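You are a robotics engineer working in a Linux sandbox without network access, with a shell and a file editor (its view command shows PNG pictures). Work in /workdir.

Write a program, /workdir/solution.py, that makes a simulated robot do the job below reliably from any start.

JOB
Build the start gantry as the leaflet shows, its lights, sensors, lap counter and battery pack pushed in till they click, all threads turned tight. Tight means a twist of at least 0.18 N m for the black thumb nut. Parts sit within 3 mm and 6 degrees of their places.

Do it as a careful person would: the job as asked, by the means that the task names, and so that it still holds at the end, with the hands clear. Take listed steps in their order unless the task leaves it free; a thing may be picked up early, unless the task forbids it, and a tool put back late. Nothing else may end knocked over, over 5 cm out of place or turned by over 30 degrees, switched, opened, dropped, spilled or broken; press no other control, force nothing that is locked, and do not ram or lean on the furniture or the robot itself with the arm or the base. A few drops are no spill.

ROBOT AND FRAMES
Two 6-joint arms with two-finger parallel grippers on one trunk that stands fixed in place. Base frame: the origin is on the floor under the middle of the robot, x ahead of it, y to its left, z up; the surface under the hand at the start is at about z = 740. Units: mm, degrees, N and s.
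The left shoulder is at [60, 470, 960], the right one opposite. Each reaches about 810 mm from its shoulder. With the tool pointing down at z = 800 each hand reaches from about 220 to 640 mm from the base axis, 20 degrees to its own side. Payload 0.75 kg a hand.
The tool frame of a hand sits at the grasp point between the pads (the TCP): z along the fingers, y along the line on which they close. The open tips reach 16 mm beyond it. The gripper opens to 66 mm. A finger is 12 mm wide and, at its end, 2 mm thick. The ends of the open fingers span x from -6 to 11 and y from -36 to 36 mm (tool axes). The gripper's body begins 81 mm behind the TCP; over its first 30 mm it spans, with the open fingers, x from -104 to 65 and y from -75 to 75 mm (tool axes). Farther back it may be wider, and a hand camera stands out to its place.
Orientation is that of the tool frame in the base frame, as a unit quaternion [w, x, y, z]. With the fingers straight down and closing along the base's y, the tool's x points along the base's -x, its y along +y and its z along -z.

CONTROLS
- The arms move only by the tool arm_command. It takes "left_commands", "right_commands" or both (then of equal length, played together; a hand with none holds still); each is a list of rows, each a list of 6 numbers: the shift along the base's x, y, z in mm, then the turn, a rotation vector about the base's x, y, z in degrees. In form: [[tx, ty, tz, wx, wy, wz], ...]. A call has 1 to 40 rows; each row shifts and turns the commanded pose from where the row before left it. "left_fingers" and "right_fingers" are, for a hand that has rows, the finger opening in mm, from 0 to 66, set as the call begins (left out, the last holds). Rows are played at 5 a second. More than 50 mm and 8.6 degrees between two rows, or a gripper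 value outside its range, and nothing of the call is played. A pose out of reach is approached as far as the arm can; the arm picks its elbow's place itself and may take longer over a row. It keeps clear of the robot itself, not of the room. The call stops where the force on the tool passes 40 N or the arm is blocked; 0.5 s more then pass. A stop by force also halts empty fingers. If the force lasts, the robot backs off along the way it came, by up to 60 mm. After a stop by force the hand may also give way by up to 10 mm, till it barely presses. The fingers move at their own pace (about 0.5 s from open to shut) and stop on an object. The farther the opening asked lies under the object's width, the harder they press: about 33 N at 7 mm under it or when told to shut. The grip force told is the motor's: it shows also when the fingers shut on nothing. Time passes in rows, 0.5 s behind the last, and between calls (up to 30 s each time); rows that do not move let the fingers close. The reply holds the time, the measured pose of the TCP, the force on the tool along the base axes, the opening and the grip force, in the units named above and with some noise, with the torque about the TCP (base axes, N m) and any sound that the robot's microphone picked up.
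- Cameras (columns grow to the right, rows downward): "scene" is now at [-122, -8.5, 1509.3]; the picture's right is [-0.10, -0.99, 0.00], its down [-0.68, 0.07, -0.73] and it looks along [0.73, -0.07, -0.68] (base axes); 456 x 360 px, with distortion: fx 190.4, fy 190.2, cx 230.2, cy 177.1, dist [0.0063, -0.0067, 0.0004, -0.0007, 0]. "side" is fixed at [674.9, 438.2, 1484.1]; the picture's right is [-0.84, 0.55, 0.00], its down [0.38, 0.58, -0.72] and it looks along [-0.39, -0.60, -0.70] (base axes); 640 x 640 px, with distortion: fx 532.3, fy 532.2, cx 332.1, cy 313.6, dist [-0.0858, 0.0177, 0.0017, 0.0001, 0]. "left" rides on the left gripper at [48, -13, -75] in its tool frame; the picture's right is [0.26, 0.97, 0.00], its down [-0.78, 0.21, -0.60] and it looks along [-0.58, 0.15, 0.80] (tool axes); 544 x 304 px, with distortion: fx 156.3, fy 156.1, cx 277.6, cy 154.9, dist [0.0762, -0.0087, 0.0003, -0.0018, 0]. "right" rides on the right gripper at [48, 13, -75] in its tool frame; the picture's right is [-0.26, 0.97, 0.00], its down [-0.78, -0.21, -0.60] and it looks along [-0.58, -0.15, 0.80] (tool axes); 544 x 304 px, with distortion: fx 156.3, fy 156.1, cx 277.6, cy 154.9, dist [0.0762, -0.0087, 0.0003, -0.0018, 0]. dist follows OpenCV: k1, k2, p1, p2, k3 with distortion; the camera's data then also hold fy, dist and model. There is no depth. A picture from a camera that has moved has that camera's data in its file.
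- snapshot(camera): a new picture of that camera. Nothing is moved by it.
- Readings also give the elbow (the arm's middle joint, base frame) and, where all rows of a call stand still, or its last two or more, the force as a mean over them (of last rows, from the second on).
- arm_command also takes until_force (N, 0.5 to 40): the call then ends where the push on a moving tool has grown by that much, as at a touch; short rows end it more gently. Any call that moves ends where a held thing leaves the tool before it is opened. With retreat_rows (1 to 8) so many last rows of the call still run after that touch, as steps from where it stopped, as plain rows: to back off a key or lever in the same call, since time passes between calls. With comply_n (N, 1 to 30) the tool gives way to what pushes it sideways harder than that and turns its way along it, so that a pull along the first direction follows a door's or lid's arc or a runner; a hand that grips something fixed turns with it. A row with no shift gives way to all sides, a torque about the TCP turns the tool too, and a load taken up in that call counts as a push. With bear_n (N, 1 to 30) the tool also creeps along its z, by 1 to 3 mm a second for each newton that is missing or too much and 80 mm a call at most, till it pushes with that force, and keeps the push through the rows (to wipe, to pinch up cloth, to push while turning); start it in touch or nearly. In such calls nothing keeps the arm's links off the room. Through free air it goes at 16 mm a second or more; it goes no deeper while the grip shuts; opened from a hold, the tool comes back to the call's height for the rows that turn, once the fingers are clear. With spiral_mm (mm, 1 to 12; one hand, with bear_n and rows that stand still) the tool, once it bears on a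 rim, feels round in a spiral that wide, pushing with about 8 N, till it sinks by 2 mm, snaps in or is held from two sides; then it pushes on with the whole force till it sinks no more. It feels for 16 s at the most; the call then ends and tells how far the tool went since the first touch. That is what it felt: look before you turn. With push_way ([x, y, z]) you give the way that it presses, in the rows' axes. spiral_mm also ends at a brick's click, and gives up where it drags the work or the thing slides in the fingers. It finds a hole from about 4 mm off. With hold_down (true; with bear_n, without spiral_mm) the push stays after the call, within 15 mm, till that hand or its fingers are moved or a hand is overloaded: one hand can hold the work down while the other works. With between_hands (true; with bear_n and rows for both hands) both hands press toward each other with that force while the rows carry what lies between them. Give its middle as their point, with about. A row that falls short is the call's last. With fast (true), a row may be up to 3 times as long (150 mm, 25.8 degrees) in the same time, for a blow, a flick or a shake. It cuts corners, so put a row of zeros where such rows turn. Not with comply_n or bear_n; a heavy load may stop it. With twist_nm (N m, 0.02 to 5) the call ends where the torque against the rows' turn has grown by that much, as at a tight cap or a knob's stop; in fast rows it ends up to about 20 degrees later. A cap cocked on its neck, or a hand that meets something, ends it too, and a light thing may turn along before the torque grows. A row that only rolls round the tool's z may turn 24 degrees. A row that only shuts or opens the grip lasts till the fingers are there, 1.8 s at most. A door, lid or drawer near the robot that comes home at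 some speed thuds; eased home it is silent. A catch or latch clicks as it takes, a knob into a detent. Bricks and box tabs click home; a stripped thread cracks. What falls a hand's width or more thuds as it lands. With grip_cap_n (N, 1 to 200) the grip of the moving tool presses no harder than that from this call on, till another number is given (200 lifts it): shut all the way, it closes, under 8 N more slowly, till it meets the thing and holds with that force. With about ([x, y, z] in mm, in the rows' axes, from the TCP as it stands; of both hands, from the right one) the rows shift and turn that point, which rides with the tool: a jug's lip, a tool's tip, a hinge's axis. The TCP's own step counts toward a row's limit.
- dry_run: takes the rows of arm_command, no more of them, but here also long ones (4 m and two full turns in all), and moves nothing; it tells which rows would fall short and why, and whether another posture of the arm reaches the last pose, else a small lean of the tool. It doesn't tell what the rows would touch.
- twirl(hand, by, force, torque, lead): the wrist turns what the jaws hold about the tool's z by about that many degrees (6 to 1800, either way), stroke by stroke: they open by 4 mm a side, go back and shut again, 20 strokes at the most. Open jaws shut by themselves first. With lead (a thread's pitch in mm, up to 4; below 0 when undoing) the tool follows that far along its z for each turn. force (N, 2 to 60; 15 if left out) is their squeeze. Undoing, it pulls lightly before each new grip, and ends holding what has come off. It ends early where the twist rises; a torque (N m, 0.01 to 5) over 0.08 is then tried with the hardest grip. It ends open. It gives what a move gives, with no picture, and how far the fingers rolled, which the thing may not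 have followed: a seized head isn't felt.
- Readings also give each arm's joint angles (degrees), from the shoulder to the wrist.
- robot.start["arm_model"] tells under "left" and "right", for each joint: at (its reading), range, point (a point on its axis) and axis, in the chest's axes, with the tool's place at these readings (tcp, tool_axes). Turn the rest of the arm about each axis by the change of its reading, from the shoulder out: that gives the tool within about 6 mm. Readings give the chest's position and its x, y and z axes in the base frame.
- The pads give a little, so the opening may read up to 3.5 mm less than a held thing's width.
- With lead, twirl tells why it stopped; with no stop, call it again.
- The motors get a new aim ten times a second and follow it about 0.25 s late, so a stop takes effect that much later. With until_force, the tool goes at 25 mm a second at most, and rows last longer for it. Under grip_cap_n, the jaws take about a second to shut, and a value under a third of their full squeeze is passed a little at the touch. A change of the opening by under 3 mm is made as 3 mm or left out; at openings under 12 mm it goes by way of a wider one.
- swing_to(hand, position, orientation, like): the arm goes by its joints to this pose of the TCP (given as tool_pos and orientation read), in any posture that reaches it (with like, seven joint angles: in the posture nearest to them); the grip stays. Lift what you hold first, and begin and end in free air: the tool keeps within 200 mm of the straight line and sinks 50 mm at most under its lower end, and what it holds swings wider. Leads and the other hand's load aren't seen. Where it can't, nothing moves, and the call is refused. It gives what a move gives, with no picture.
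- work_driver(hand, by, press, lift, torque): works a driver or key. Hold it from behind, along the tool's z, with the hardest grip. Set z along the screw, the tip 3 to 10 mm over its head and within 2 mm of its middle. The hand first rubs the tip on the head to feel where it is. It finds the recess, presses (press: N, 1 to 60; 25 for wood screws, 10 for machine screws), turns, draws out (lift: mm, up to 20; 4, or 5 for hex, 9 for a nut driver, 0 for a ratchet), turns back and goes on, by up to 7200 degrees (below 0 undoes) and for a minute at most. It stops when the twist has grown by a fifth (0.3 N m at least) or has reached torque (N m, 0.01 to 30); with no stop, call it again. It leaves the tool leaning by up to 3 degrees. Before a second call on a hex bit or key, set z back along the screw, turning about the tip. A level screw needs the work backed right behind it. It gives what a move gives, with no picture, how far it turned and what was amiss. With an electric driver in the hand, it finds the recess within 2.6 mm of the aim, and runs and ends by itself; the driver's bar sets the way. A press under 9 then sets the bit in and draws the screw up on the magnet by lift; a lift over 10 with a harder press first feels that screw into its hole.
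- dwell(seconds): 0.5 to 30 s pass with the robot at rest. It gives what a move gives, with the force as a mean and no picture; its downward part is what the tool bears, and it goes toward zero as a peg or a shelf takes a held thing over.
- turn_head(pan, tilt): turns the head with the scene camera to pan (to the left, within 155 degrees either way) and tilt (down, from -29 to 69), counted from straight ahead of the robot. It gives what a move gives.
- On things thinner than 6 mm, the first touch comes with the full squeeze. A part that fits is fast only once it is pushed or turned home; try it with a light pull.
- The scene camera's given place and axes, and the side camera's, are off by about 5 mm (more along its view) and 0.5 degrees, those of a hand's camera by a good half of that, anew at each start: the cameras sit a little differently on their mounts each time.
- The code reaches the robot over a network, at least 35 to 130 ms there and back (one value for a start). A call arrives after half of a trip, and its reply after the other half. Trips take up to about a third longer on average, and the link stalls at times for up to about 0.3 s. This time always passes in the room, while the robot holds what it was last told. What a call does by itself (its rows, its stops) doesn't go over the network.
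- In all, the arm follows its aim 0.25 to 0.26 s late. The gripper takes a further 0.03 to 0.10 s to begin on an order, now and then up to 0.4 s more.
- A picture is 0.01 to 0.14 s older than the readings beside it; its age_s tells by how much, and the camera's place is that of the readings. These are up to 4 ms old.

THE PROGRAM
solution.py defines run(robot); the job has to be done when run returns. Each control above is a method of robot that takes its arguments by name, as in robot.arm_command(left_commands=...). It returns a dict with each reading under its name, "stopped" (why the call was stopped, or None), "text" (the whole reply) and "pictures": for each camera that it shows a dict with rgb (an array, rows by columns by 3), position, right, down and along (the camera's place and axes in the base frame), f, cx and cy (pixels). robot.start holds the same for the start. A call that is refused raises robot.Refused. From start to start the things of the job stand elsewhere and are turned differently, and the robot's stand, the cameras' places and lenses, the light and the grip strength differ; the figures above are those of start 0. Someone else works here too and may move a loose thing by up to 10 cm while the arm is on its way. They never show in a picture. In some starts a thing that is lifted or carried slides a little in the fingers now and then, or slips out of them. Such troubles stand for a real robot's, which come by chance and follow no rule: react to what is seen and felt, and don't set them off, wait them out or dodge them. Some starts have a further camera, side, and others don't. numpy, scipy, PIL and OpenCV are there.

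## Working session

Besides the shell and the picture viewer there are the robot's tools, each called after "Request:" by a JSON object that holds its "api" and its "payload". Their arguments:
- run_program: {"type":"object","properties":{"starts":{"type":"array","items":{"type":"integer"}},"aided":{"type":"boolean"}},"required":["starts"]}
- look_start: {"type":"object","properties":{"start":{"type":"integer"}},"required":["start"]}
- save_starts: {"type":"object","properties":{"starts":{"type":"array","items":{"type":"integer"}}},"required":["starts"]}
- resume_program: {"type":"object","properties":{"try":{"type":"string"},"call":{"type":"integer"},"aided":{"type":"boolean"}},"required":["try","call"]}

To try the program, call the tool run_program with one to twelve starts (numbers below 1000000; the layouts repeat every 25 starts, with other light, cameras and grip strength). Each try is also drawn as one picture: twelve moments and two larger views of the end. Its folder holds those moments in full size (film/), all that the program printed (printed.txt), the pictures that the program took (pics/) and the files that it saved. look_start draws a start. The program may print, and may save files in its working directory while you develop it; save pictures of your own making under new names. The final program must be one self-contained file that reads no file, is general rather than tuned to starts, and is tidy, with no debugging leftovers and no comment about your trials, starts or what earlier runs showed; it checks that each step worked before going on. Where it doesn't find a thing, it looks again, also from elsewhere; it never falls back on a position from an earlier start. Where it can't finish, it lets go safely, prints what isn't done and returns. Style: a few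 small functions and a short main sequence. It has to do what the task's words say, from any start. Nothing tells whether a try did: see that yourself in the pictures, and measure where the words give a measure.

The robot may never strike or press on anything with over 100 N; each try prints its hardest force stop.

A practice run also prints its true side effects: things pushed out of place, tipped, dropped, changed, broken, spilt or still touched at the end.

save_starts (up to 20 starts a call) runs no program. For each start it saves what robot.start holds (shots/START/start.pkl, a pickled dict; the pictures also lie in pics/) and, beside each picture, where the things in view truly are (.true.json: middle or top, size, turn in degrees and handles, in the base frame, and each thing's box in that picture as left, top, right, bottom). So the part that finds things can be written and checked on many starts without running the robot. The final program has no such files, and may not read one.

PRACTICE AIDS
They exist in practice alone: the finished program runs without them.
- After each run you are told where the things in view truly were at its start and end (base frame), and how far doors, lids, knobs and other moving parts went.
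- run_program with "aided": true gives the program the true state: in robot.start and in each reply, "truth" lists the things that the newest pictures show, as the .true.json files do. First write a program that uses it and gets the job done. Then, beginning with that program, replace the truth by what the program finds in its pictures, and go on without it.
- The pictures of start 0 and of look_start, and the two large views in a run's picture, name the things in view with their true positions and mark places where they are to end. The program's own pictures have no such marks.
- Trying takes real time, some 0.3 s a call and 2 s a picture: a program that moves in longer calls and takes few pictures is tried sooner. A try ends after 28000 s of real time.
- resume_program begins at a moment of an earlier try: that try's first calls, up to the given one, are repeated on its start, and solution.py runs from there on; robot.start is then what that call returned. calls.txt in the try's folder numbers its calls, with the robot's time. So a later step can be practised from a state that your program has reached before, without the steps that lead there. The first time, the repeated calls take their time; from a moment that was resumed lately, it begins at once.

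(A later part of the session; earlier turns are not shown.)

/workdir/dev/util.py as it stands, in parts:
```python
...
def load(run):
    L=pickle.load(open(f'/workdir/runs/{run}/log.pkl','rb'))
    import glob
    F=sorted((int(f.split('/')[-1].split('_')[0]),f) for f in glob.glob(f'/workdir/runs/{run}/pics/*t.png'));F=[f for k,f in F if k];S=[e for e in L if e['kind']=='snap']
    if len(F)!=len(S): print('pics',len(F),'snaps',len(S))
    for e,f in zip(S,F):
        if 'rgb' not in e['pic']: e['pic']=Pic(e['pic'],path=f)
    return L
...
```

View /tmp/h337.png

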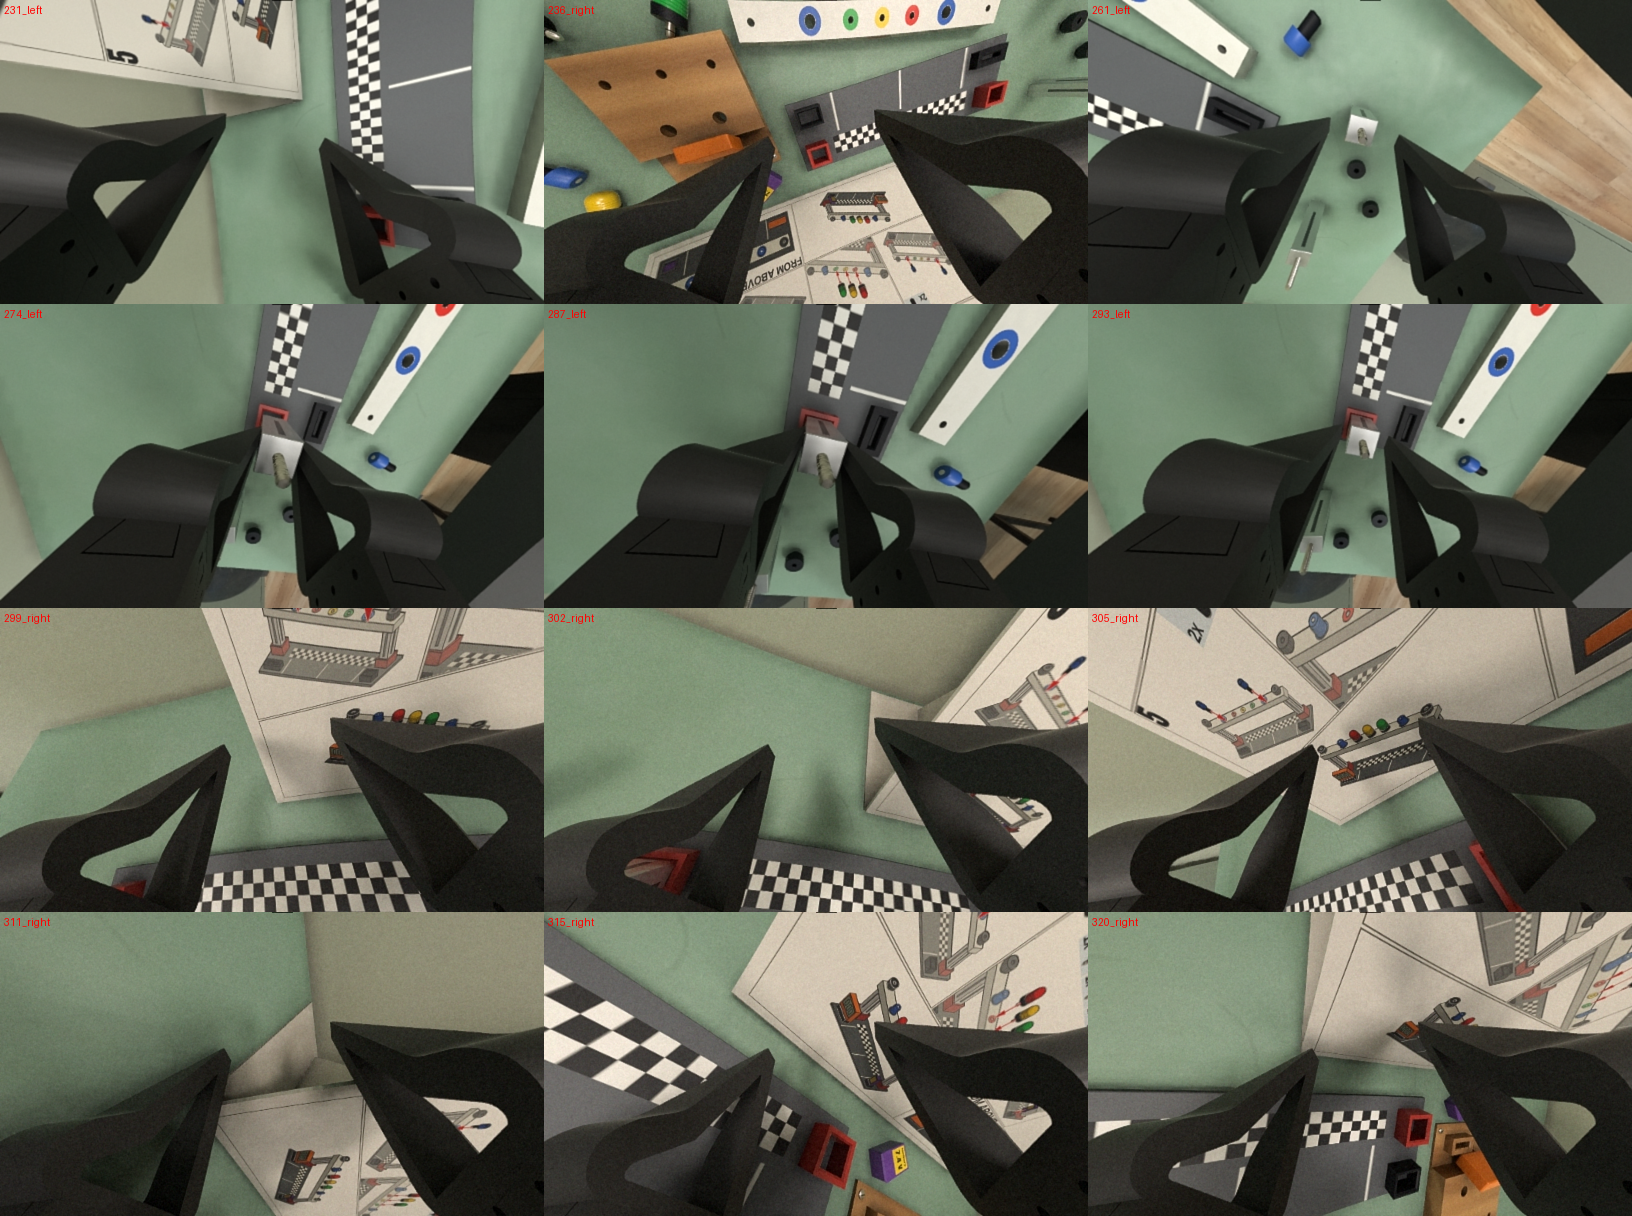

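```bash
cd /workdir; sed -n 270,285p solution.py; sed -n 798,818p solution.py; sed -n 1143,1350p solution.py; sed -n 1895,1948p solution.py
```

```text
HOLDER = Shape(box((-78, 21), span(0, 138), (0, 24), 'wood'), box((21, 77), span(0, 138), (0, 4), 'wood'),
               box(span(54, 20), span(25, 46), (4, 16), 'wood'), box(span(54, 9), span(25, 34), 16.05, 'pit', face=Z),
               *[lathe([(4.2, 24.05)], 'pit', -54, y, face=Z) for y in (-45.5, 0, 45.5)],
               *[lathe([(6.7, 24.05)], 'pit', -4, y, face=Z) for y in (-26, 26)])
EASEL = pose(R=rot(27 * Y))
LEAFLET = Shape(*[box((0, 3), (y, y + 105), (z, z + 99), 'white') for y in range(-210, 210, 105) for z in (0, 99, 198)])
LEAFLET_FOOT = Shape(box(0, span(0, 420), (0, 110), 'white', face=-X),
                     box(-0.1, (-190, -2), (14, 68), 'plate', face=-X),
                     box(-0.1, span(0, 420), (-30, 0), 'table', face=-X))
FINGERS = {side: finger_shape(side) for side in (-1, 1)}
TIPS = np.array([2.8, 0, 16.5])  # between the ends of the fingers, in the tool's frame


class Sort:
    """What the parts of one kind share.

class World:
    def __init__(self, robot):
        self.robot = robot
        self.arms = [Arm(self, name) for name in SIDES]
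        self.base, self.holder, self.leaflet = Thing(BASE), Thing(HOLDER), Thing(LEAFLET)
        self.parts = [Thing(sort.shape, sort=sort) for sort in SORTS for _ in range(sort.count)]
        self.room, self.bounds, self.failures = [], None, []

    def things(self, *skipped):
        """The shapes and poses of all that is known to be on the table."""
        skipped += tuple(arm.held for arm in self.arms)
        return [(thing.shape, thing.T) for thing in [self.base, self.holder, self.leaflet] + self.parts
                if thing.T is not None and thing not in skipped]

    def obstacles(self, *skipped):
        """The things and the room; while parts are missing, also all the space in which they may be."""
        missing = [part.sort for part in self.parts if part.T is None]
        unknown = [(UNKNOWN, pose((TABLE + (106 if POSTS in missing else 45)) * Z))] if missing else []
        return self.things(*skipped) + self.room + unknown

    def move_base(self, T, place=np.zeros(3)):
def resting(shape, turns, places):
    """Poses with these turns and their origins over these places, let down on the table."""
    lowest = (turns[..., 2, :] @ shape.points.T).min(-1)
    return pose(places * [1, 1, 0] + np.multiply.outer(TABLE - lowest, Z), turns)


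def guesses(sort, place, aloft, count=2500):
    """Random poses in which a part lies or stands with a spot of its colour over the place, or at it if aloft."""
    rng = np.random.default_rng(0)
    turns = np.array([align(up, Z) for up, _ in sort.rests])[rng.integers(len(sort.rests), size=count)]
    turns, dots = rot(np.outer(rng.uniform(0, 360, count), Z)) @ turns, rng.choice(sort.patch, count)
    shown = (turns[:, 2] * sort.shape.normals[dots]).sum(1) > 0.3
    turns, places = turns[shown], (place - (turns @ sort.shape.dots[dots, :, None])[..., 0])[shown]
    lowest = resting(sort.shape, turns, places)
    return shifted(lowest, np.outer(np.maximum(places[:, 2] - lowest[:, 2, 3], 0) * aloft, Z))


def gatherings(world, sort, views, places, pixels, top):
    """Those of a grid of places, up to that height, where the pictures agree on a small patch of the sort's colour."""
    votes = np.array([cv2.remap(view.evidence[sort.colour], at, None, cv2.INTER_NEAREST)
                      for view, at in zip(views, pixels)])
    ayes, noes = (np.maximum(s * votes, 0).sum(0, np.float32).reshape(places.shape[:3]) for s in (1, -1))
    votes = 100 * (ayes - 0.3 * noes) / (ayes + noes + 100)
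    votes = cv2.GaussianBlur(votes, (0, 0), 1) - 1.7 * cv2.GaussianBlur(np.maximum(votes, 0), (0, 0), 6)
    behind, aside, _ = np.moveaxis(apply(inv(world.leaflet.T), places), -1, 0)
    votes[((behind > -5) & (np.abs(aside) < 220)) | (places[..., 2] > TABLE + top)] = 0
    votes[((places < world.bounds[0] + [-45, 25, 0]) | (places > world.bounds[1] - 25))[..., :2].any(-1)] = 0
    found = []
    while len(found) < 4 * sort.count and votes.max() > 3:
        found.append(places.reshape(-1, 3)[votes.argmax()])
        votes[np.linalg.norm((places[:, :, 0] - found[-1])[..., :2], axis=-1) < 22] = 0
    return found


def clearest(views, place, count):
    """The views that show a place from nearest."""
    views = [view for view in views if view.inside(view.project(place), 8)
             and np.isinf(cast(view.fingers, unit(apply(inv(view.camera), [place])))[0][0])]
    return sorted(views, key=lambda view: np.linalg.norm(view.camera[:3, 3] - place))[:count]


def propped(world, part, T):
    """Whether a part at this pose may rest on something other than the table."""
    feet = apply(T, part.shape.dots[::8]) * [1, 1, 0] + (TABLE + 2) * Z
    return crowding(feet[None], np.zeros(len(feet)), world.things(part), 2.0)[0] > 0


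def unrest(world, part, T):
    """How far a part at this pose is sunk into the table, or floats over it with nothing to bear it."""
    height, dots = apply(T, part.shape.points)[:, 2].min() - TABLE, apply(T, part.shape.dots)
    here, lower = crowding(np.array([dots, dots - 4 * Z]), np.zeros(len(dots)), world.things(part), 0.5)
    borne = height > 0 and (lower > here + 3 or here > 6)
    return 0 if borne else abs(min(height, 10))


def polish(world, part, T, views, sway=6):
    """A pose near T that fits the pictures' edges, and how well it does."""
    sort, middle, known, results = part.sort, apply(T, part.shape.middle), part.T, []
    if len(sort.spins) > 4 and angle(T[:3, 2], Z) % 170 > 10:
        T = T @ sort.spins[(T @ sort.spins)[:, 2, 0].argmax()]
    ups = np.array([T[:3, :3] @ up for up, _ in sort.rests])
    turns = [align(up, Z) @ T[:3, :3] for up in ups if up[2] > ups[:, 2].max() - 0.04]
    free = propped(world, part, T)
    spread = [3, 3, 3, sway, sway, 6] if free else [3, 3, 1, 0.6, 0.6, 6]
    for part.T in [T] if free else [resting(part.shape, turn, middle - turn @ part.shape.middle) for turn in turns]:
        motion, agreement = fit(world, [part], views, pose(middle), spread)
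        results.append((motion @ part.T, agreement - 0.04 * max(unrest(world, part, motion @ part.T) - 1.5, 0)))
    part.T = known
    return max(results, key=lambda result: result[1])


def appraise(world, part, results, views):
    """The qualities of (pose, agreement of its edges) pairs, their colours counted in."""
    scores, seen = np.hstack([match(part.shape, T[None], views, 1, world.things(part) + [(part.shape, T)])
                              for T, _ in results])
    return np.array([agreement for _, agreement in results]) + 0.5 * scores / (seen.max() + 20)


def alike(sort, poses, T):
    """Which of the poses are turned much as T is."""
    return (poses[:, :3, 2] @ T[:3, 2] > 0.8) & ((poses[:, :3, 0] @ T[:3, 0] > 0.9) | (len(sort.spins) > 1))


def oddness(part, poses):
    """The doubt about poses that differ from the way in which such parts are laid out."""
    return part.sort.habit * (not part.fallen) * (poses[:, 2, :3] @ part.sort.rests[0][0] < 0.9)


def flips(sort, T):
    """The poses in which a part would show much the same patch of its colour as at T."""
    centre = pose(np.percentile(sort.shape.dots[sort.patch], [10, 90], axis=0).mean(0))
    axes = [Z] if sort is BEAMS else [X, Y, Z] if len(sort.spins) == 1 else [X]
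    return T @ centre @ pose(R=rot(180 * np.array(axes))) @ inv(centre)


def candidates(part, place, views, aloft):
    """A few unlike poses, on the table or aloft, that put the part's colours where the pictures show them."""
    sort, poses, starts = part.sort, guesses(part.sort, place, aloft), []
    scores = match(sort.shape, poses, views, 3)[0]
    scores -= 2 * scores.max() * oddness(part, poses)
    while len(starts) < 5 and np.isfinite(scores.max()):
        starts.append(poses[scores.argmax()])
        scores[alike(sort, poses, starts[-1])] = -np.inf
    spread = [4, 4, 4, 10, 10, 10] if aloft else [4, 4, 0, 0, 0, 8]
    return list(climb(sort.shape, np.array(starts), views, spread, 8, 16))


def locate(world, part, place, views):
    """The quality of the pose that best explains the pictures with the part's colour about here, that pose, and whether
    it is beyond doubt."""
    sort, views = part.sort, clearest(views, place, 4)
    if not views:
        return 0, None, False
    poses = candidates(part, place, views, False)
    if propped(world, part, poses[0]):
        poses += candidates(part, place, views, True)
    results = [polish(world, part, T, views) for T in poses]
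    best = results[appraise(world, part, results, views).argmax()][0]
    results += [polish(world, part, T, views) for T in flips(sort, best)]
    poses = np.array([T for T, _ in results])
    qualities = appraise(world, part, results, views) - oddness(part, poses)
    quality, T = qualities.max(), poses[qualities.argmax()]
    rivals = qualities[~alike(sort, poses, T)]
    clear = (rivals < quality - 2.2 / part.shape.radius).all() and len(views) > 1 + 2 * propped(world, part, T)
    return quality, T, clear and quality > SURE


def search(world, parts, views, low, high):
    """Give the parts the poses that the pictures show between two corners. Returns those missing or in doubt."""
    for part in parts:
        part.T, part.quality = None, 0
    fallen = any(part.losses for part in parts)
    heights = TABLE + np.array([12, 19, 29, 41, 82] + [57, 112] * fallen)
    places = grid(np.arange(low[0], high[0], 4), np.arange(low[1], high[1], 4), heights)
    pixels, doubtful = [np.float32(view.project(places)).reshape(len(places), -1, 2) for view in views], []
    for sort in [sort for sort in SORTS if any(part.sort is sort for part in parts)]:
        sought, found = [part for part in parts if part.sort is sort], []
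        for view in views:
            view.explain(seen_by(view, world.things()) + view.fingers)
        for place in gatherings(world, sort, views, places, pixels, 120 if fallen or sort is POSTS else 60):
            if sum(quality > SURE for quality, *_ in found) < len(sought):
                found.append(locate(world, sought[0], place, views))
        for quality, T, sure in sorted(found, key=lambda entry: -entry[0]):
            if sought and quality > 0.4 and all(np.linalg.norm(part.middle - apply(T, sort.shape.middle)) > 16
                                                for part in world.parts if part.T is not None):
                part = sought.pop()
                part.T, part.quality = T, quality
                doubtful += [part] * (not sure)
        doubtful += sought
    return doubtful


def find(world, parts, near=None):
    """Find the parts: round the place `near` first, then all over the table, with closer looks where there is doubt."""
    views = []
    for turn in range(near is None, 4):
        if turn:
            views += survey(world, views)
            if turn == 1 and near is None:
                place_fixtures(world, views)
            low, high = world.bounds - [[45], [0]]
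        else:
            for offset in [0, 70 * Y, -70 * Y]:
                views += filter(None, [look_at(world, near * [1, 1, 0] + TABLE * Z + offset, 210, 65, views)])
            low, high = near - 150, near + 150
        parts = search(world, parts, views, low, high)
        for _ in range(3):
            places = [part.middle for part in parts if part.T is not None]
            closer = list(filter(None, [look_at(world, place, 150, 50, clearest(views, place, 3)) for place in places]))
            if closer:
                views += closer
                parts = search(world, parts, views, low, high)
        parts = [part for part in parts if part.quality < (0.7 if turn < 2 else 0.4)]
        if not parts:
            return
    raise Trouble('not found: ' + ', '.join(part.sort.name for part in parts))


def place_fixtures(world, views):
    """Fit the holder and the leaflet to the hands' pictures."""
    for thing in (world.holder, world.leaflet):
        near = clearest(views, thing.T[:3, 3] + 20 * Z, 5)
        motion, agreement = fit(world, [thing], near, pose(thing.T[:3, 3]), [10, 15, 0.3, 0.1, 0.1, 3], (12, 6, 3))
        if agreement > 0.35:
            thing.T = motion @ thing.T


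def find_base(world):
    """Find the base again after it has been shifted."""
    views, steps = [], np.random.default_rng(0).uniform(-1, 1, (1500, 6)) * [110, 110, 0, 0, 0, 25]
    for _ in range(3):
        views += filter(None, [look_at(world, world.base.T[:3, 3], 280, 60, views)])
        if not views:
            break
        poses = nudged(world.base.T, steps)
        poses = poses[np.argsort(-match(BLURRED_BASE, poses, views, 4)[0])[:5]]
        world.move_base(climb(BLURRED_BASE, poses, views, [8, 8, 0, 0, 0, 3], 12)[0])
        motion, agreement = fit(world, [world.base], views, world.base.T, [6, 6, 1, 0.3, 0.3, 2], (6, 4, 2))
        if agreement > 0.5:
            return world.move_base(motion @ world.base.T)
    raise Lost(world.base)


# ---------------------------------------------------------------- planning the grasps

SLACK = 9.0    # how much wider than a part the fingers open
REGRASP = 3.0  # the cost of setting a part down and taking it anew
DEPOTS = [(300, 0), (390, 0), (300, 110), (300, -110), (330, 240), (450, 260), (300, -230), (330, -500), (500, -300)]
def get_ready(world):
    """Find the fixtures, learn the arms' flaws and find the parts, as far as that is still to do."""
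    if world.bounds is None:
        for arm in world.arms:
            park(arm)
        overview(world)
    for arm in world.arms:
        if not arm.flaws.values.any():
            calibrate(arm)
    find(world, [part for part in world.parts if part.T is None])


def back_off(world):
    """After trouble: drop the trim, open empty fingers a little, and raise each hand that is low."""
    for arm in world.arms:
        arm.trim, arm.trims = 0, 0
        if arm.tool[2, 3] < TABLE + 150:
            if not arm.held and 12 < arm.width < 56:
                arm.fingers(arm.width + 6)
            glide(arm, raised(arm, arm.tool, 40), 7)


def regain(world):
    """Find again whatever has been lost."""
    if world.base.lost:
        find_base(world)
        world.base.lost = False
    for part in world.parts:
        if part.lost:
            find(world, [part], None if part.T is None else part.middle)
            part.lost = False


def next_move(world, parts, seat, coming=()):
    """Make the next move that brings the handiest of the parts toward the seat. Returns the arm once it is ready."""
    carriers = [arm for arm in world.arms if arm.held]
    if carriers and carriers[0].held not in parts:
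        return put_aside(carriers[0])
    parts = [arm.held for arm in carriers] or [part for part in parts if part.fallen] or parts
    plans = [plan(world, part, world.base.T @ seat, coming) for part in parts]
    best = int(np.argmin([entry[0] for entry in plans]))
    cost, arm, grip, width, stop = plans[best]
    if cost > 4 * BLOCKED and carriers:
        put_aside(carriers[0])
    elif cost > 4 * BLOCKED:
        raise Lost(parts[best], 'is out of reach')
    elif not carriers:
        pick(arm, parts[best], grip, width)
    elif stop is not None:
        set_down(arm, stop)
    else:
        return arm
```

```bash
cd /workdir/dev; cat dry.py; cat build.sh; cat z0.py z5.py; cat final.sh; ls; ls ../shots | tr '\n' ' '
```

```text
"""dry.py RUN... : runs the job on a kinematic stand-in, with vision stubbed"""
exec(open("fake.py").read())
import sys
class Dry:
    class Refused(Exception): pass
    def __init__(s,d):
        s.aim={n:a[1] for n,a in zip(SIDES,d['arms'])};s.q={n:a[4] for n,a in zip(SIDES,d['arms'])};s.wd={n:66 for n in SIDES};s.n=s.t=0;s.turned=0;s.m=0
        for n in SIDES:
            if s.aim[n] is None: s.aim[n]=chain(SIDES[n],s.q[n])[0][0]
        s.start=s.reply()
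    def reply(s,text='',stopped=None):
        o=dict(text=text,stopped=stopped,t=s.t)
        for n,side in SIDES.items():
            q=s.q[n];T=chain(side,q)[0][0]
            o.update({n+'_joint angles':np.insert(q,2,0),n+'_orientation':np.roll(Rotation.from_matrix(T[:3,:3]).as_quat(),1),n+'_tool_pos':T[:3,3],n+'_grip_width':s.wd[n],n+'_force':[0,0,0],n+'_moment':[0,0,s.m]})
        return o
    def dwell(s,seconds): s.t+=3;s.n+=2;return s.reply()
    def go(s,n):
        side=SIDES[n];q=unchain(side,s.aim[n][None]);assert np.isfinite(q).all(),'unreachable'
        for _ in range(1): q=q+DROOP*gravity(side,q)
        band=PLAY+GRIND*np.abs(gravity(side,q))[0];q=np.clip(s.q[n],q[0]-band,q[0]+band)
        if np.abs(q-s.q[n]).max()>30: print('!! jump',s.q[n],q)
        s.q[n]=q
    def swing_to(s,hand,position,orientation,like=None):
        s.aim[hand]=pose(position,Rotation.from_quat(np.roll(orientation,-1)).as_matrix());s.go(hand);return s.reply()
    def arm_command(s,**k):
        n='left' if 'left_commands' in k else 'right';rows=np.array(k[n+'_commands']);s.n+=1;s.t+=0.8+0.2*len(rows);by=[f.name for f in traceback.extract_stack()];a=W.arms[n=='right']
        assert len(rows)<=40 and np.linalg.norm(rows[:,:3],axis=1).max()<=50 and np.linalg.norm(rows[:,3:],axis=1).max()<=8.6
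        if n+'_fingers' in k:
            s.wd[n]=k[n+'_fingers'] or (25 if 'tighten' in by else sys._getframe(len(by)-1-by.index('pick')).f_locals['width']-1);s.m=0
        worst=0
        for r in rows:
            s.aim[n]=nudged(s.aim[n],r);s.go(n)
            if 'travel' in by:
                c=risk(a,s.q[n][None],s.wd[n],W.obstacles(),3,a.held)[0]
                if c>worst: worst=c;wq=s.q[n]
            if 'prove' in by: s.m=0.3
            if 'spin' in by:
                s.turned+=abs(r[5])
                if s.turned>2200 and 'twist_nm' in k: s.aim[n]=chain(SIDES[n],s.q[n])[0][0];s.turned=0;s.m=0.3;return s.reply(stopped='twist')
        if worst>1: print('!! touch in travel %.1f'%worst,wq.round(),[(T[:3,3].round(),risk(a,wq[None],s.wd[n],[(sh,T)],3,a.held)[0].round(1)) for sh,T in W.obstacles() if risk(a,wq[None],s.wd[n],[(sh,T)],3,a.held)[0]>0.5][:2])
        return s.reply('heard: snap' if 'push' in by else '')
class V:
    camera=pose();fingers=[]
    def explain(s,x): pass
def look(arm): arm.read(arm.robot.dwell(0.5));return V()
def fit(*a,**k): return pose(),0.9
def outline(*a): return [np.zeros((5,3))]
def feel_depth(*a): return 0*Z
def match(shape,poses,*a): return np.ones(len(poses)),np.ones(len(poses))
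def polish(world,part,T,views,s=0): return T,0.9
def appraise(*a): return [1.0]
verbose='-v' in sys.argv
def NOTE(*a):
    if verbose or a[0] in('plan','tighten','  first stroke','pick') or a[0].startswith('**'):
        print(*[('%.1f'%x if isinstance(x,(float,np.floating)) else np.round(x).astype(int).tolist() if isinstance(x,np.ndarray) else x) for x in (a if verbose else a[:5] if a[0]=='pick' else (a[0][0],a[2])+a[5:] if a[0]=='plan' else a)],end='\n' if verbose else '; ')
for run in [r for r in sys.argv[1:] if r!='-v']:
    d=pickle.load(open(f'/workdir/runs/{run}/state_0.pkl' if '_' in run else f'/workdir/runs/019_start{run}/state_found.pkl','rb'));R=Dry(d);W=restore(R,d);W.room=W.room[:3];t0=time.process_time()
    for p in W.parts:
        if p.T is None: p.T=resting(p.shape,align(p.sort.rests[0][0],Z),np.array([350,330,0]))
    persist(W,make_way);print()
    for step in STEPS:
        e=persist(W,install,*step)
        if e: print('FAILED',e);break
        print()
    print(run,'t %.0f calls %d cpu %.0f'%(R.t,R.n,time.process_time()-t0))
#!/bin/bash
# build.sh [experiment files...]
cd /workdir/dev; cat src/[a-k]_*.py "$@" > ../solution.py; python -m py_compile ../solution.py

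import pickle,time,os,traceback
np.set_printoptions(precision=2,suppress=True,linewidth=170)
QUIET=('** zz',);TMAX=3500;LOG=[];NOTES=open('notes.txt','w',buffering=1);CLOCK=[None]
def save(): pickle.dump(LOG,open('log.pkl','wb'))
def state(w):
    return dict(bounds=w.bounds,room=w.room and [s.points for s,_ in w.room],fixed=[t.T for t in(w.base,w.holder,w.leaflet)],parts=[(p.T,p.seat) for p in w.parts],
      arms=[(a.flaws.values,a.aim,None if a.held is None else w.parts.index(a.held),a.grip,a.q,a.width) for a in w.arms],failures=list(w.failures))
def restore(robot,d):
    w=World(robot);w.bounds=d['bounds'];w.room=[(Shape(Solid(p,'white'),dots=20),pose()) for p in d['room']];w.failures=list(d.get('failures',[]))
    for t,T in zip((w.base,w.holder,w.leaflet),d['fixed']): t.T=T
    for p,(T,s) in zip(w.parts,d['parts']): p.T,p.seat=T,s
    for a,(v,aim,h,g,q,wd) in zip(w.arms,d['arms']): a.flaws=Flaws(a.name,v);a.aim=aim;a.held=None if h is None else w.parts[h];a.grip=g;a.q=q;a.width=wd
    return w
class Spy:
    def __init__(s,r): s.r,s.start,s.Refused,s.n,s.t=r,r.start,r.Refused,0,0;CLOCK[0]=s
    def __getattr__(s,k):
        def f(**kw):
            s.n+=1;o=getattr(s.r,k)(**kw);s.t=o.get('t',s.t)
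            if s.t>TMAX: raise RuntimeError('time cap')
            if k=='snapshot': s.pic=o['pictures'][kw['camera']];s.truth=o.get('truth');kw['camera']=='scene' and LOG.append(dict(kind='scene',pic=s.pic))
            elif k!='dry_run':
                for l in o['text'].split('\n'):
                    if not l.startswith(('left_','right_','t:','chest','head','truth')) and l.strip() and 'joints allow' not in l and 'stops so far' not in l: NOTE('      ||',l[:160])
            return o
        return f
_look=look
def look(arm):
    v=_look(arm);v.index=sum(e['kind']=='snap' for e in LOG);f=__import__('sys')._getframe(1);tag=f.f_code.co_name
    if tag not in('look_at','calibrate'): NOTE(' #',v.index,'call',arm.robot.n,'t',arm.robot.t)
    LOG.append(dict(kind='snap',cam=arm.name,tag=tag,pic={k:x for k,x in arm.robot.pic.items() if k!='rgb'},call=arm.robot.n,q=arm.q,width=arm.width,state=state(arm.world),t=arm.robot.t,truth=arm.robot.truth,seat=f.f_locals.get('seat')));return v
_cmd=Arm.command
def _logged(a,rows,**k):
    q0,aim=a.q,a.aim
    try: return _cmd(a,rows,**k)
    finally:
        if aim is not None:
            for row in np.asarray(rows,float): aim=nudged(aim,row)
        by=[f.name for f in traceback.extract_stack()[-5:-1]]
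        LOG.append(dict(kind='cmd',arm=a.name,q0=q0,q=a.q,aim=aim,n=len(rows),F=a.force,M=a.moment,stop=a.aim is None,k=k,t=a.robot.t,w=a.width,call=a.robot.n,by=by))
        if aim is not None and ('travel' in by or 'glide' in by):
            d=difference(chain(a.side,a.eased(a.q))[0][0],aim)
            if np.linalg.norm(d[:3])>25: NOTE('      * lag',a.name,d,a.q.round(),'t',a.robot.t)
Arm.command=_logged
def checkpoint(w,name):
    pickle.dump(state(w),open(f'state_{name}.pkl','wb'));NOTE('CHECKPOINT',name,'call',w.robot.n,'t',w.robot.t,'cpu %.0f'%time.process_time());save()
def run(robot):
    try: main(Spy(robot))
    except Exception: NOTES.write(traceback.format_exc());print(traceback.format_exc()[-600:])
    finally: save()
def NOTE(*a):
    s=' '.join(str('%.2f'%x if isinstance(x,(float,np.floating)) else np.round(x,1).tolist() if isinstance(x,np.ndarray) else x) for x in a)
    NOTES.write(s+'\n')
    if s.startswith('**') and not s.startswith(QUIET): print(s[:90],CLOCK[0] and CLOCK[0].t)
def SAY(*a): NOTE('**',*a)
def main(robot):
    w=World(robot)
    e=persist(w,get_ready);checkpoint(w,'0')
    persist(w,make_way)
    for i in range(2):
        e=persist(w,install,*STEPS[i]);checkpoint(w,str(i+1))
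    persist(w,clear_away)
#!/bin/bash
cd /workdir/dev; cat src/[a-k]_*.py | grep -vE '^\s*(if [^:]*: )?NOTE\(' > /tmp/final.py; python -m py_compile /tmp/final.py && [ "$1" = install ] && cp /tmp/final.py ../solution.py
grep -c NOTE /tmp/final.py; wc -l /tmp/final.py
all30.sh
bench.py
bench.sh
build.sh
cal.pkl
cal2.pkl
cases.py
cmds.py
crop.py
dims.py
dims2.py
dry.py
e2.py
e3.py
e4.py
ed.py
fake.py
final.sh
final_v1.py
final_v2.py
found.pkl
head.py
keys.pkl
keys.py
kin.py
lib.py
mem.log
ov.py
ov2.py
refind.py
res.sh
seg.sh
sh.py
src
src_old1
src_old2
src_old3
src_old4
src_old5
src_old6
src_old7
src_old8
src_old9
src_v1
t1.py
t10.py
t11.py
t12.py
t13.py
t14.py
t15.py
t16.py
t17.py
t18.py
t19.py
t2.py
t20.py
t21.py
t22.py
t23.py
t24.py
t25.py
t26.py
t27.py
t28.py
t29.py
t3.py
t30.py
t31.py
t32.py
t33.py
t34.py
t35.py
t36.py
t37.py
t38.py
t4.py
t40.py
t41.py
t42.py
t43.py
t44.py
t45.py
t46.py
t47.py
t48.py
t49.py
t5.py
t50.py
t51.py
t52.py
t53.py
t54.py
t55.py
t56.py
t57.py
t6.py
t60.py
t61.py
t62.py
t63.py
t64.py
t65.py
t66.py
t67.py
t68.py
t69.py
t7.py
t70.py
t71.py
t72.py
t73.py
t74.py
t75.py
t76.py
t77.py
t78.py
t79.py
t8.py
t80.py
t81.py
t9.py
tr.py
unused.py
util.py
x0.py
x1.py
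y0.py
y1.py
y2.py
y3.py
y4.py
yz.py
z0.py
z1.py
z2.py
z3.py
z4.py
z5.py
0 1 10 11 12 13 14 15 16 17 18 19 198 2 20 200 201 202 203 204 205 206 207 208 209 21 210 211 212 213 214 215 216 217 218 219 22 220 221 222 223 224 225 226 227 228 229 23 230 231 232 233 234 235 236 237 238 239 24 240 241 242 243 244 245 246 247 248 249 250 251 252 253 254 255 256 257 258 259 260 261 262 263 264 265 266 267 268 269 270 271 272 273 274 275 276 277 278 3 4 5 6 7 8 9 
```

Request:
{"api": "save_starts", "payload": {"starts": [337]}}

```text
shots/337: start.pkl, pics/000_scene.true.json, pics/000_right.true.json, pics/000_left.true.json, pics/000_side.true.json
```

```bash
cd /workdir/dev; ./build.sh z0.py z5.py; python3 - <<'E'
import json
for t in json.load(open('/workdir/shots/337/pics/000_side.true.json')) if isinstance(json.load(open('/workdir/shots/337/pics/000_side.true.json')),list) else json.load(open('/workdir/shots/337/pics/000_side.true.json')).items(): print(str(t)[:260])
E
```

```text
('time_s', 0.0)
('things', [{'name': 'gantry beam', 'centre': [319.0, -95.0, 748.0], 'size': [332.0, 32.0, 16.0], 'yaw': -99.0, 'tilt': 0, 'foot_top_z': [740.0, 756.0], 'box': [258, 338, 386, 417]}, {'name': 'gantry post', 'centre': [333.0, 189.0, 793.0], 'size': [22.0, 22.0,
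```

Request:
{"api": "run_program", "payload": {"starts": [337], "aided": true}}

```text
start 337: the program ran to its end; ended at 421 s after 203 calls; force stops 0; side effects: none; picture: runs/039_start337/film.png
truly, at the start (base frame, mm): gantry beam middle [319.0, -95.0, 748.0], turned -99.0 degrees; gantry post middle [333.0, 189.0, 793.0], turned -75.0 degrees; gantry post middle [484.0, 201.0, 793.0], turned -82.0 degrees; black thumb nut middle [395.0, 220.0, 747.0], turned -108.0 degrees; black thumb nut middle [445.0, 273.0, 747.0], turned -27.0 degrees; lane sensor middle [291.0, 106.0, 750.0], turned 164.0 degrees; lane sensor middle [385.0, -490.0, 750.0], turned -137.0 degrees; red start light middle [269.0, -411.0, 752.0], turned 157.0 degrees; yellow start light middle [439.0, -479.0, 752.0], turned 87.0 degrees; green start light middle [277.0, -308.0, 752.0], turned 73.0 degrees; lap counter middle [405.0, -336.0, 766.0], turned -90.0 degrees; battery pack middle [486.0, -309.0, 749.0], turned 33.0 degrees; start line base middle [435.0, -65.0, 753.0], turned -90.0 degrees; leaflet middle [626.0, -285.0, 873.0], turned -90.0 degrees
truly, at the end (base frame, mm): gantry beam middle [319.0, -95.0, 748.0], turned -99.0 degrees; gantry post middle [460.0, 85.0, 799.0], turned 0.0 degrees; gantry post middle [460.0, -215.0, 799.0], turned 180.0 degrees; black thumb nut middle [395.0, 220.0, 747.0], turned -108.0 degrees; black thumb nut middle [445.0, 273.0, 747.0], turned -27.0 degrees; lane sensor middle [291.0, 106.0, 750.0], turned 164.0 degrees; lane sensor middle [385.0, -490.0, 750.0], turned -137.0 degrees; red start light middle [269.0, -411.0, 752.0], turned 157.0 degrees; yellow start light middle [439.0, -479.0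, 752.0], turned 87.0 degrees; green start light middle [277.0, -308.0, 752.0], turned 73.0 degrees; lap counter middle [405.0, -336.0, 766.0], turned -90.0 degrees; battery pack middle [486.0, -309.0, 749.0], turned 33.0 degrees; leaflet middle [626.0, -285.0, 873.0], turned -90.0 degrees
truly, parts that move: pedal bin lid turns from 0 (shut) to 94 (open) degrees: -0 at the start, -0 to -0 on the way, -0 at the end
```

```bash
cd /workdir; cp dev/final_v2.py solution.py; d=$(ls -d runs/038_*); ls $d; cut -c1-220 $d/notes.txt | head -150
```

```text
__pycache__
dev
kin0.py
pics
runs
shots
solution.py
start0
up.py
vls: cannot access 'runs/038_*': No such file or directory
cut: /notes.txt: No such file or directory
```

```bash
cd /workdir; d=runs/039_start337; ls $d; cut -c1-200 $d/notes.txt | head -150; head -40 $d/calls.txt | awk '{printf "%s:%s:%s ", $1,$2,$4} END{print ""}'
```

```text
calls.txt
film
film.png
log.pkl
notes.txt
pics
printed.txt
solution.py
state_0.pkl
state_1.pkl
state_2.pkl
    locate beam 4 [1.2, 1.2, 1.1, 1.2, 1.1, 1.1] [1.1, 1.1, 1.1]
  found beam [(1.17, 1, 329, -95, 748)]
    locate lap counter 4 [0.7, 0.8, 0.3, 0.2, 0.4, 0.7, 0.6, 0.9, 0.2, 0.5, 0.4, 0.4, 0.7] [0.7, 0.3, 0.2, 0.4, 0.7, 0.6, 0.2, 0.5, 0.4, 0.4, 0.7]
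  found lap counter [(0.86, 1, 410, -338, 765)]
    locate battery pack 4 [1.2, 1.2, 0.5, 0.6, 0.6, 0.6, 0.8, 0.8] [0.5, 0.6, 0.6, 0.6, 0.8, 0.8]
  found battery pack [(1.25, 1, 495, -311, 750)]
    locate red light 4 [1.3, 1.3, 1.0, 0.4, 0.3, 0.4] [0.4, 0.3, 0.4]
  found red light [(1.27, 1, 276, -410, 751)]
    locate yellow light 4 [1.3, 1.3, 0.7, 0.3, 0.5, 0.3] [0.3, 0.5, 0.3]
  found yellow light [(1.28, 1, 445, -480, 752)]
    locate green light 2 [1.2, 1.2, 0.7, 0.6, 0.5, 0.3] [0.6, 0.5, 0.3]
  found green light [(1.18, 1, 285, -308, 751)]
    locate lane sensor 4 [1.3, 1.3, 1.3, 0.5, 0.5, 0.6] [0.5, 0.5, 0.6]
    locate lane sensor 4 [1.2, 1.3, 0.4, 0.4, 0.4, 0.6] [0.4, 0.4, 0.4, 0.6]
  found lane sensor [(1.32, 1, 392, -490, 750), (1.26, 1, 302, 107, 749)]
    locate post 3 [1.0, -0.1, -0.2, -0.2, -0.2, -0.3] [-0.1, -0.2, -0.2, -0.2, -0.3]
    locate post 1 [1.1, 0.0, -0.0, -0.1, -0.1, -0.1] [0.0, -0.0, -0.1, -0.1, -0.1]
  found post [(0.99, 1, 496, 199, 792), (1.08, 0, 345, 189, 792)]
    locate thumb nut 4 [1.3, 1.0, 1.0, 1.0, 0.8, 1.0] [1.0, 1.0, 1.0, 0.8, 1.0]
    locate thumb nut 4 [1.4, 1.0, 0.9, 0.9, 1.0, 1.0] [1.0, 0.9, 0.9, 1.0, 1.0]
  found thumb nut [(1.33, 1, 457, 272, 748), (1.36, 1, 407, 220, 748)]
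    locate post 2 [1.1, -0.1, -0.1, -0.2, -0.3, -0.3] [-0.1, -0.1, -0.2, -0.3, -0.3]
  found post [(1.09, 1, 345, 189, 792)]
CHECKPOINT 0 call 106 t 227.60 cpu 75
plan post 0.32 left 22 None
 # 29 call 112 t 247.00
pick post left lean 15.03 0.82 1.24 [0.5, -0.1, -0.4, 0.3, 0.3, -0.4]
    settle [-0.1, -1.4, -0.2, -0.3, 0.1, -0.1]
    settle [0.8, 1.0, 0.6, 0.3, -0.1, -0.2]
  miss [0.3, 1.3, -0.3, 0.3, -0.1, -0.0]
  miss [1.6, 0.4, 0.2, 0.1, -0.3, 0.3]
  width 21.10 22
plan post 0.16 left 22.10 None
 # 30 call 123 t 268.60
  grip [0.81, 0.74] [-1.0, 0.7, 1.7, 0.7, 0.5, -0.1]
  gantry 0.94 [-0.6, -0.4, 0.2, -0.0, -0.2, 0.1]
  aim [1.1, 0.7, 41.3] 41.51 [-0.5, -0.5, 0.2] [2.7, -0.8, -1.0]
    settle [-0.1, -1.9, 0.7, -0.1, -0.2, -0.2]
    settle [2.0, 1.2, 0.9, 0.1, -0.0, 0.3]
    settle [-0.1, -0.7, 1.0, -0.3, 0.2, -0.1]
 # 31 call 128 t 278.70
  grip [0.79, 0.74] [-0.1, 0.0, 0.2, 0.0, -0.0, -0.1]
  gantry 0.91 [-0.1, 0.2, 0.2, 0.1, -0.2, 0.0]
  aim [0.4, 0.9, 22.2] 22.28 [0.2, -0.3, 0.2] [-1.6, 1.5, 1.9]
    settle [0.2, -0.1, -0.8, -0.2, 0.1, -0.0]
  probe [-0.6, -0.5, 2.2, 0.1, -0.0, -0.0] [0.6, -0.6, 2.7]
 # 32 call 132 t 285.70
  grip [0.79, 0.74] [0.2, -0.1, -0.1, 0.4, 0.4, 0.1]
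  gantry 0.93 [-0.1, 0.1, 0.4, 0.2, -0.2, -0.0]
  aim [-0.1, -0.8, 14.8] 14.88 [-0.2, -0.3, -0.0] [0.1, -0.3, 1.8]
  feed 7.93 [0.2, 0.0, 5.2, -0.5, -0.1, 0.2] [-5.9, 5.8, 6.3]
  wiggled [0.1, -0.0, -4.1, 0.1, 0.3, -0.1] [4.7, -3.9, 0.4]
  feed 2.96 [-0.2, -0.5, -0.3, -0.0, 0.1, -0.0] [1.3, -0.4, 2.2]
  feed -2.00 [0.1, -0.3, 1.1, -0.1, -0.1, 0.0] [0.6, -1.0, 2.7]
 # 33 call 138 t 296.30
  grip [0.81, 0.74] [0.3, -0.2, -0.2, 0.4, 0.6, 0.2]
  gantry 0.94 [-0.1, -0.2, 0.2, 0.2, -0.2, -0.0]
  aim [0.7, -0.8, -1.0] -0.80 [-0.6, -0.5, -0.1] [-0.3, -0.2, 2.4]
 # 34 call 143 t 303.30
  gantry 0.92 [0.0, -0.1, -0.1, 0.1, -0.1, 0.0]
  left 0.87 [-0.8, 0.6, -4.0, -0.6, -0.1, -0.2]
CHECKPOINT 1 call 143 t 303.30 cpu 91
plan post 3.65 left 22 [260.0, 13.0, 740.0]
 # 35 call 149 t 314.20
pick post left lean 15.10 0.81 1.23 [1.1, 0.2, 0.1, 0.3, 0.1, -1.2]
    settle [-0.2, -1.2, -0.6, -0.3, -0.0, -0.2]
    settle [0.6, 0.6, 0.6, 0.1, 0.2, 0.2]
  miss [1.8, 0.8, 0.9, 0.1, -0.4, 0.2]
  miss [0.8, 1.4, -1.1, 0.2, -0.3, 0.3]
  width 21.10 22
plan post 3.49 left 22.10 [260.0, 13.0, 740.0]
 # 36 call 160 t 336.20
  grip [0.81, 0.73] [-0.8, 0.4, 2.1, -0.1, 0.4, -0.1]
    settle [-1.1, -0.3, 0.5, -0.3, 0.2, 0.1]
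  down [-0.7, -0.5, -2.6, -0.0, 0.1, -0.0]
plan post 0.33 right 22 None
 # 37 call 172 t 362.30
pick post right lean 15.37 0.70 1.18 [-2.0, 0.1, -1.8, -0.3, -0.2, 0.0]
    settle [-0.2, 0.5, -0.9, 0.0, -0.0, 0.0]
    settle [0.4, 0.4, 1.1, 0.3, 0.0, 0.1]
  miss [0.4, -0.4, -1.5, 0.1, 0.1, -0.0]
  miss [0.2, -0.7, -0.6, 0.1, 0.1, -0.1]
  width 21.10 22
plan post 0.16 right 22.10 None
 # 38 call 183 t 383.20
  grip [0.82, 0.73] [-0.6, -0.2, 1.0, 0.2, 0.5, -0.0]
  gantry 0.93 [0.5, 0.2, 0.4, -0.0, -0.2, -0.0]
  aim [-1.1, -1.3, 40.9] 41.07 [-0.5, 0.3, -0.1] [-0.9, 0.2, -0.5]
    settle [1.0, 0.5, 0.6, 0.0, -0.4, 0.1]
    settle [0.7, 1.4, 2.4, 0.2, -0.3, 0.0]
 # 39 call 187 t 391.00
  grip [0.81, 0.72] [-0.1, -0.0, 0.1, 0.0, -0.1, 0.1]
  gantry 0.94 [-0.2, -0.2, 0.3, -0.0, -0.1, -0.1]
  aim [-0.8, -1.2, 21.2] 21.21 [-0.1, 0.2, -0.0] [-3.8, -3.1, -0.3]
    settle [-1.5, 0.1, -1.8, -0.2, 0.3, 0.1]
    settle [-0.5, -0.3, -0.8, 0.1, -0.0, -0.1]
  probe [1.5, 0.9, 1.7, 0.0, -0.2, 0.1] [1.4, 1.6, 2.0]
 # 40 call 192 t 400.80
  grip [0.78, 0.68] [0.1, 0.1, 0.2, -0.2, 0.4, -0.2]
  gantry 0.90 [0.3, 0.0, 0.2, -0.0, -0.1, 0.0]
  aim [0.7, 0.4, 14.4] 14.54 [-0.4, 0.1, 0.2] [0.4, 0.6, 2.3]
  feed 8.04 [0.1, 0.6, -0.7, -0.2, -0.2, 0.3] [-1.7, -2.3, 0.6]
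  feed 3.02 [0.2, 0.8, 1.0, -0.2, -0.1, 0.2] [1.1, 0.2, 3.0]
  feed -2.00 [0.3, 0.8, 1.2, -0.2, -0.0, 0.2] [0.4, 0.2, 2.7]
 # 41 call 197 t 408.00
  grip [0.79, 0.71] [-0.1, -0.0, 0.1, -0.1, -0.1, 0.1]
  gantry 0.91 [0.0, 0.3, 0.1, -0.0, -0.1, 0.1]
  aim [0.4, 0.4, -1.2] -1.20 [-0.1, 0.0, 0.1] [0.1, 0.1, 2.4]
 # 42 call 202 t 415.30
  gantry 0.94 [-0.2, -0.2, 0.2, 0.0, -0.1, -0.1]
  left 0.91 [0.5, 0.3, -3.9, -0.7, -0.2, -0.0]
CHECKPOINT 2 call 202 t 415.30 cpu 109
1:1.0:swing_to 2:6.0:arm_command 3:7.0:swing_to 4:9.4:arm_command 5:10.7:turn_head 6:10.7:snapshot 7:17.6:arm_command 8:18.7:dwell 9:18.7:snapshot 10:22.2:arm_command 11:23.3:dwell 12:23.4:snapshot 13:27.5:arm_command 14:28.9:arm_command 15:29.9:dwell 16:30.0:snapshot 17:33.9:arm_command 18:37.5:arm_command 19:38.6:dwell 20:38.7:snapshot 21:42.1:arm_command 22:47.1:arm_command 23:48.1:dwell 24:48.2:snapshot 25:57.5:arm_command 26:58.9:arm_command 27:59.9:dwell 28:60.0:snapshot 29:66.6:arm_command 30:71.1:arm_command 31:72.2:dwell 32:72.3:snapshot 33:75.6:arm_command 34:76.7:dwell 35:76.7:snapshot 36:80.8:arm_command 37:82.2:arm_command 38:83.3:dwell 39:83.4:snapshot 40:87.3:arm_command 
```

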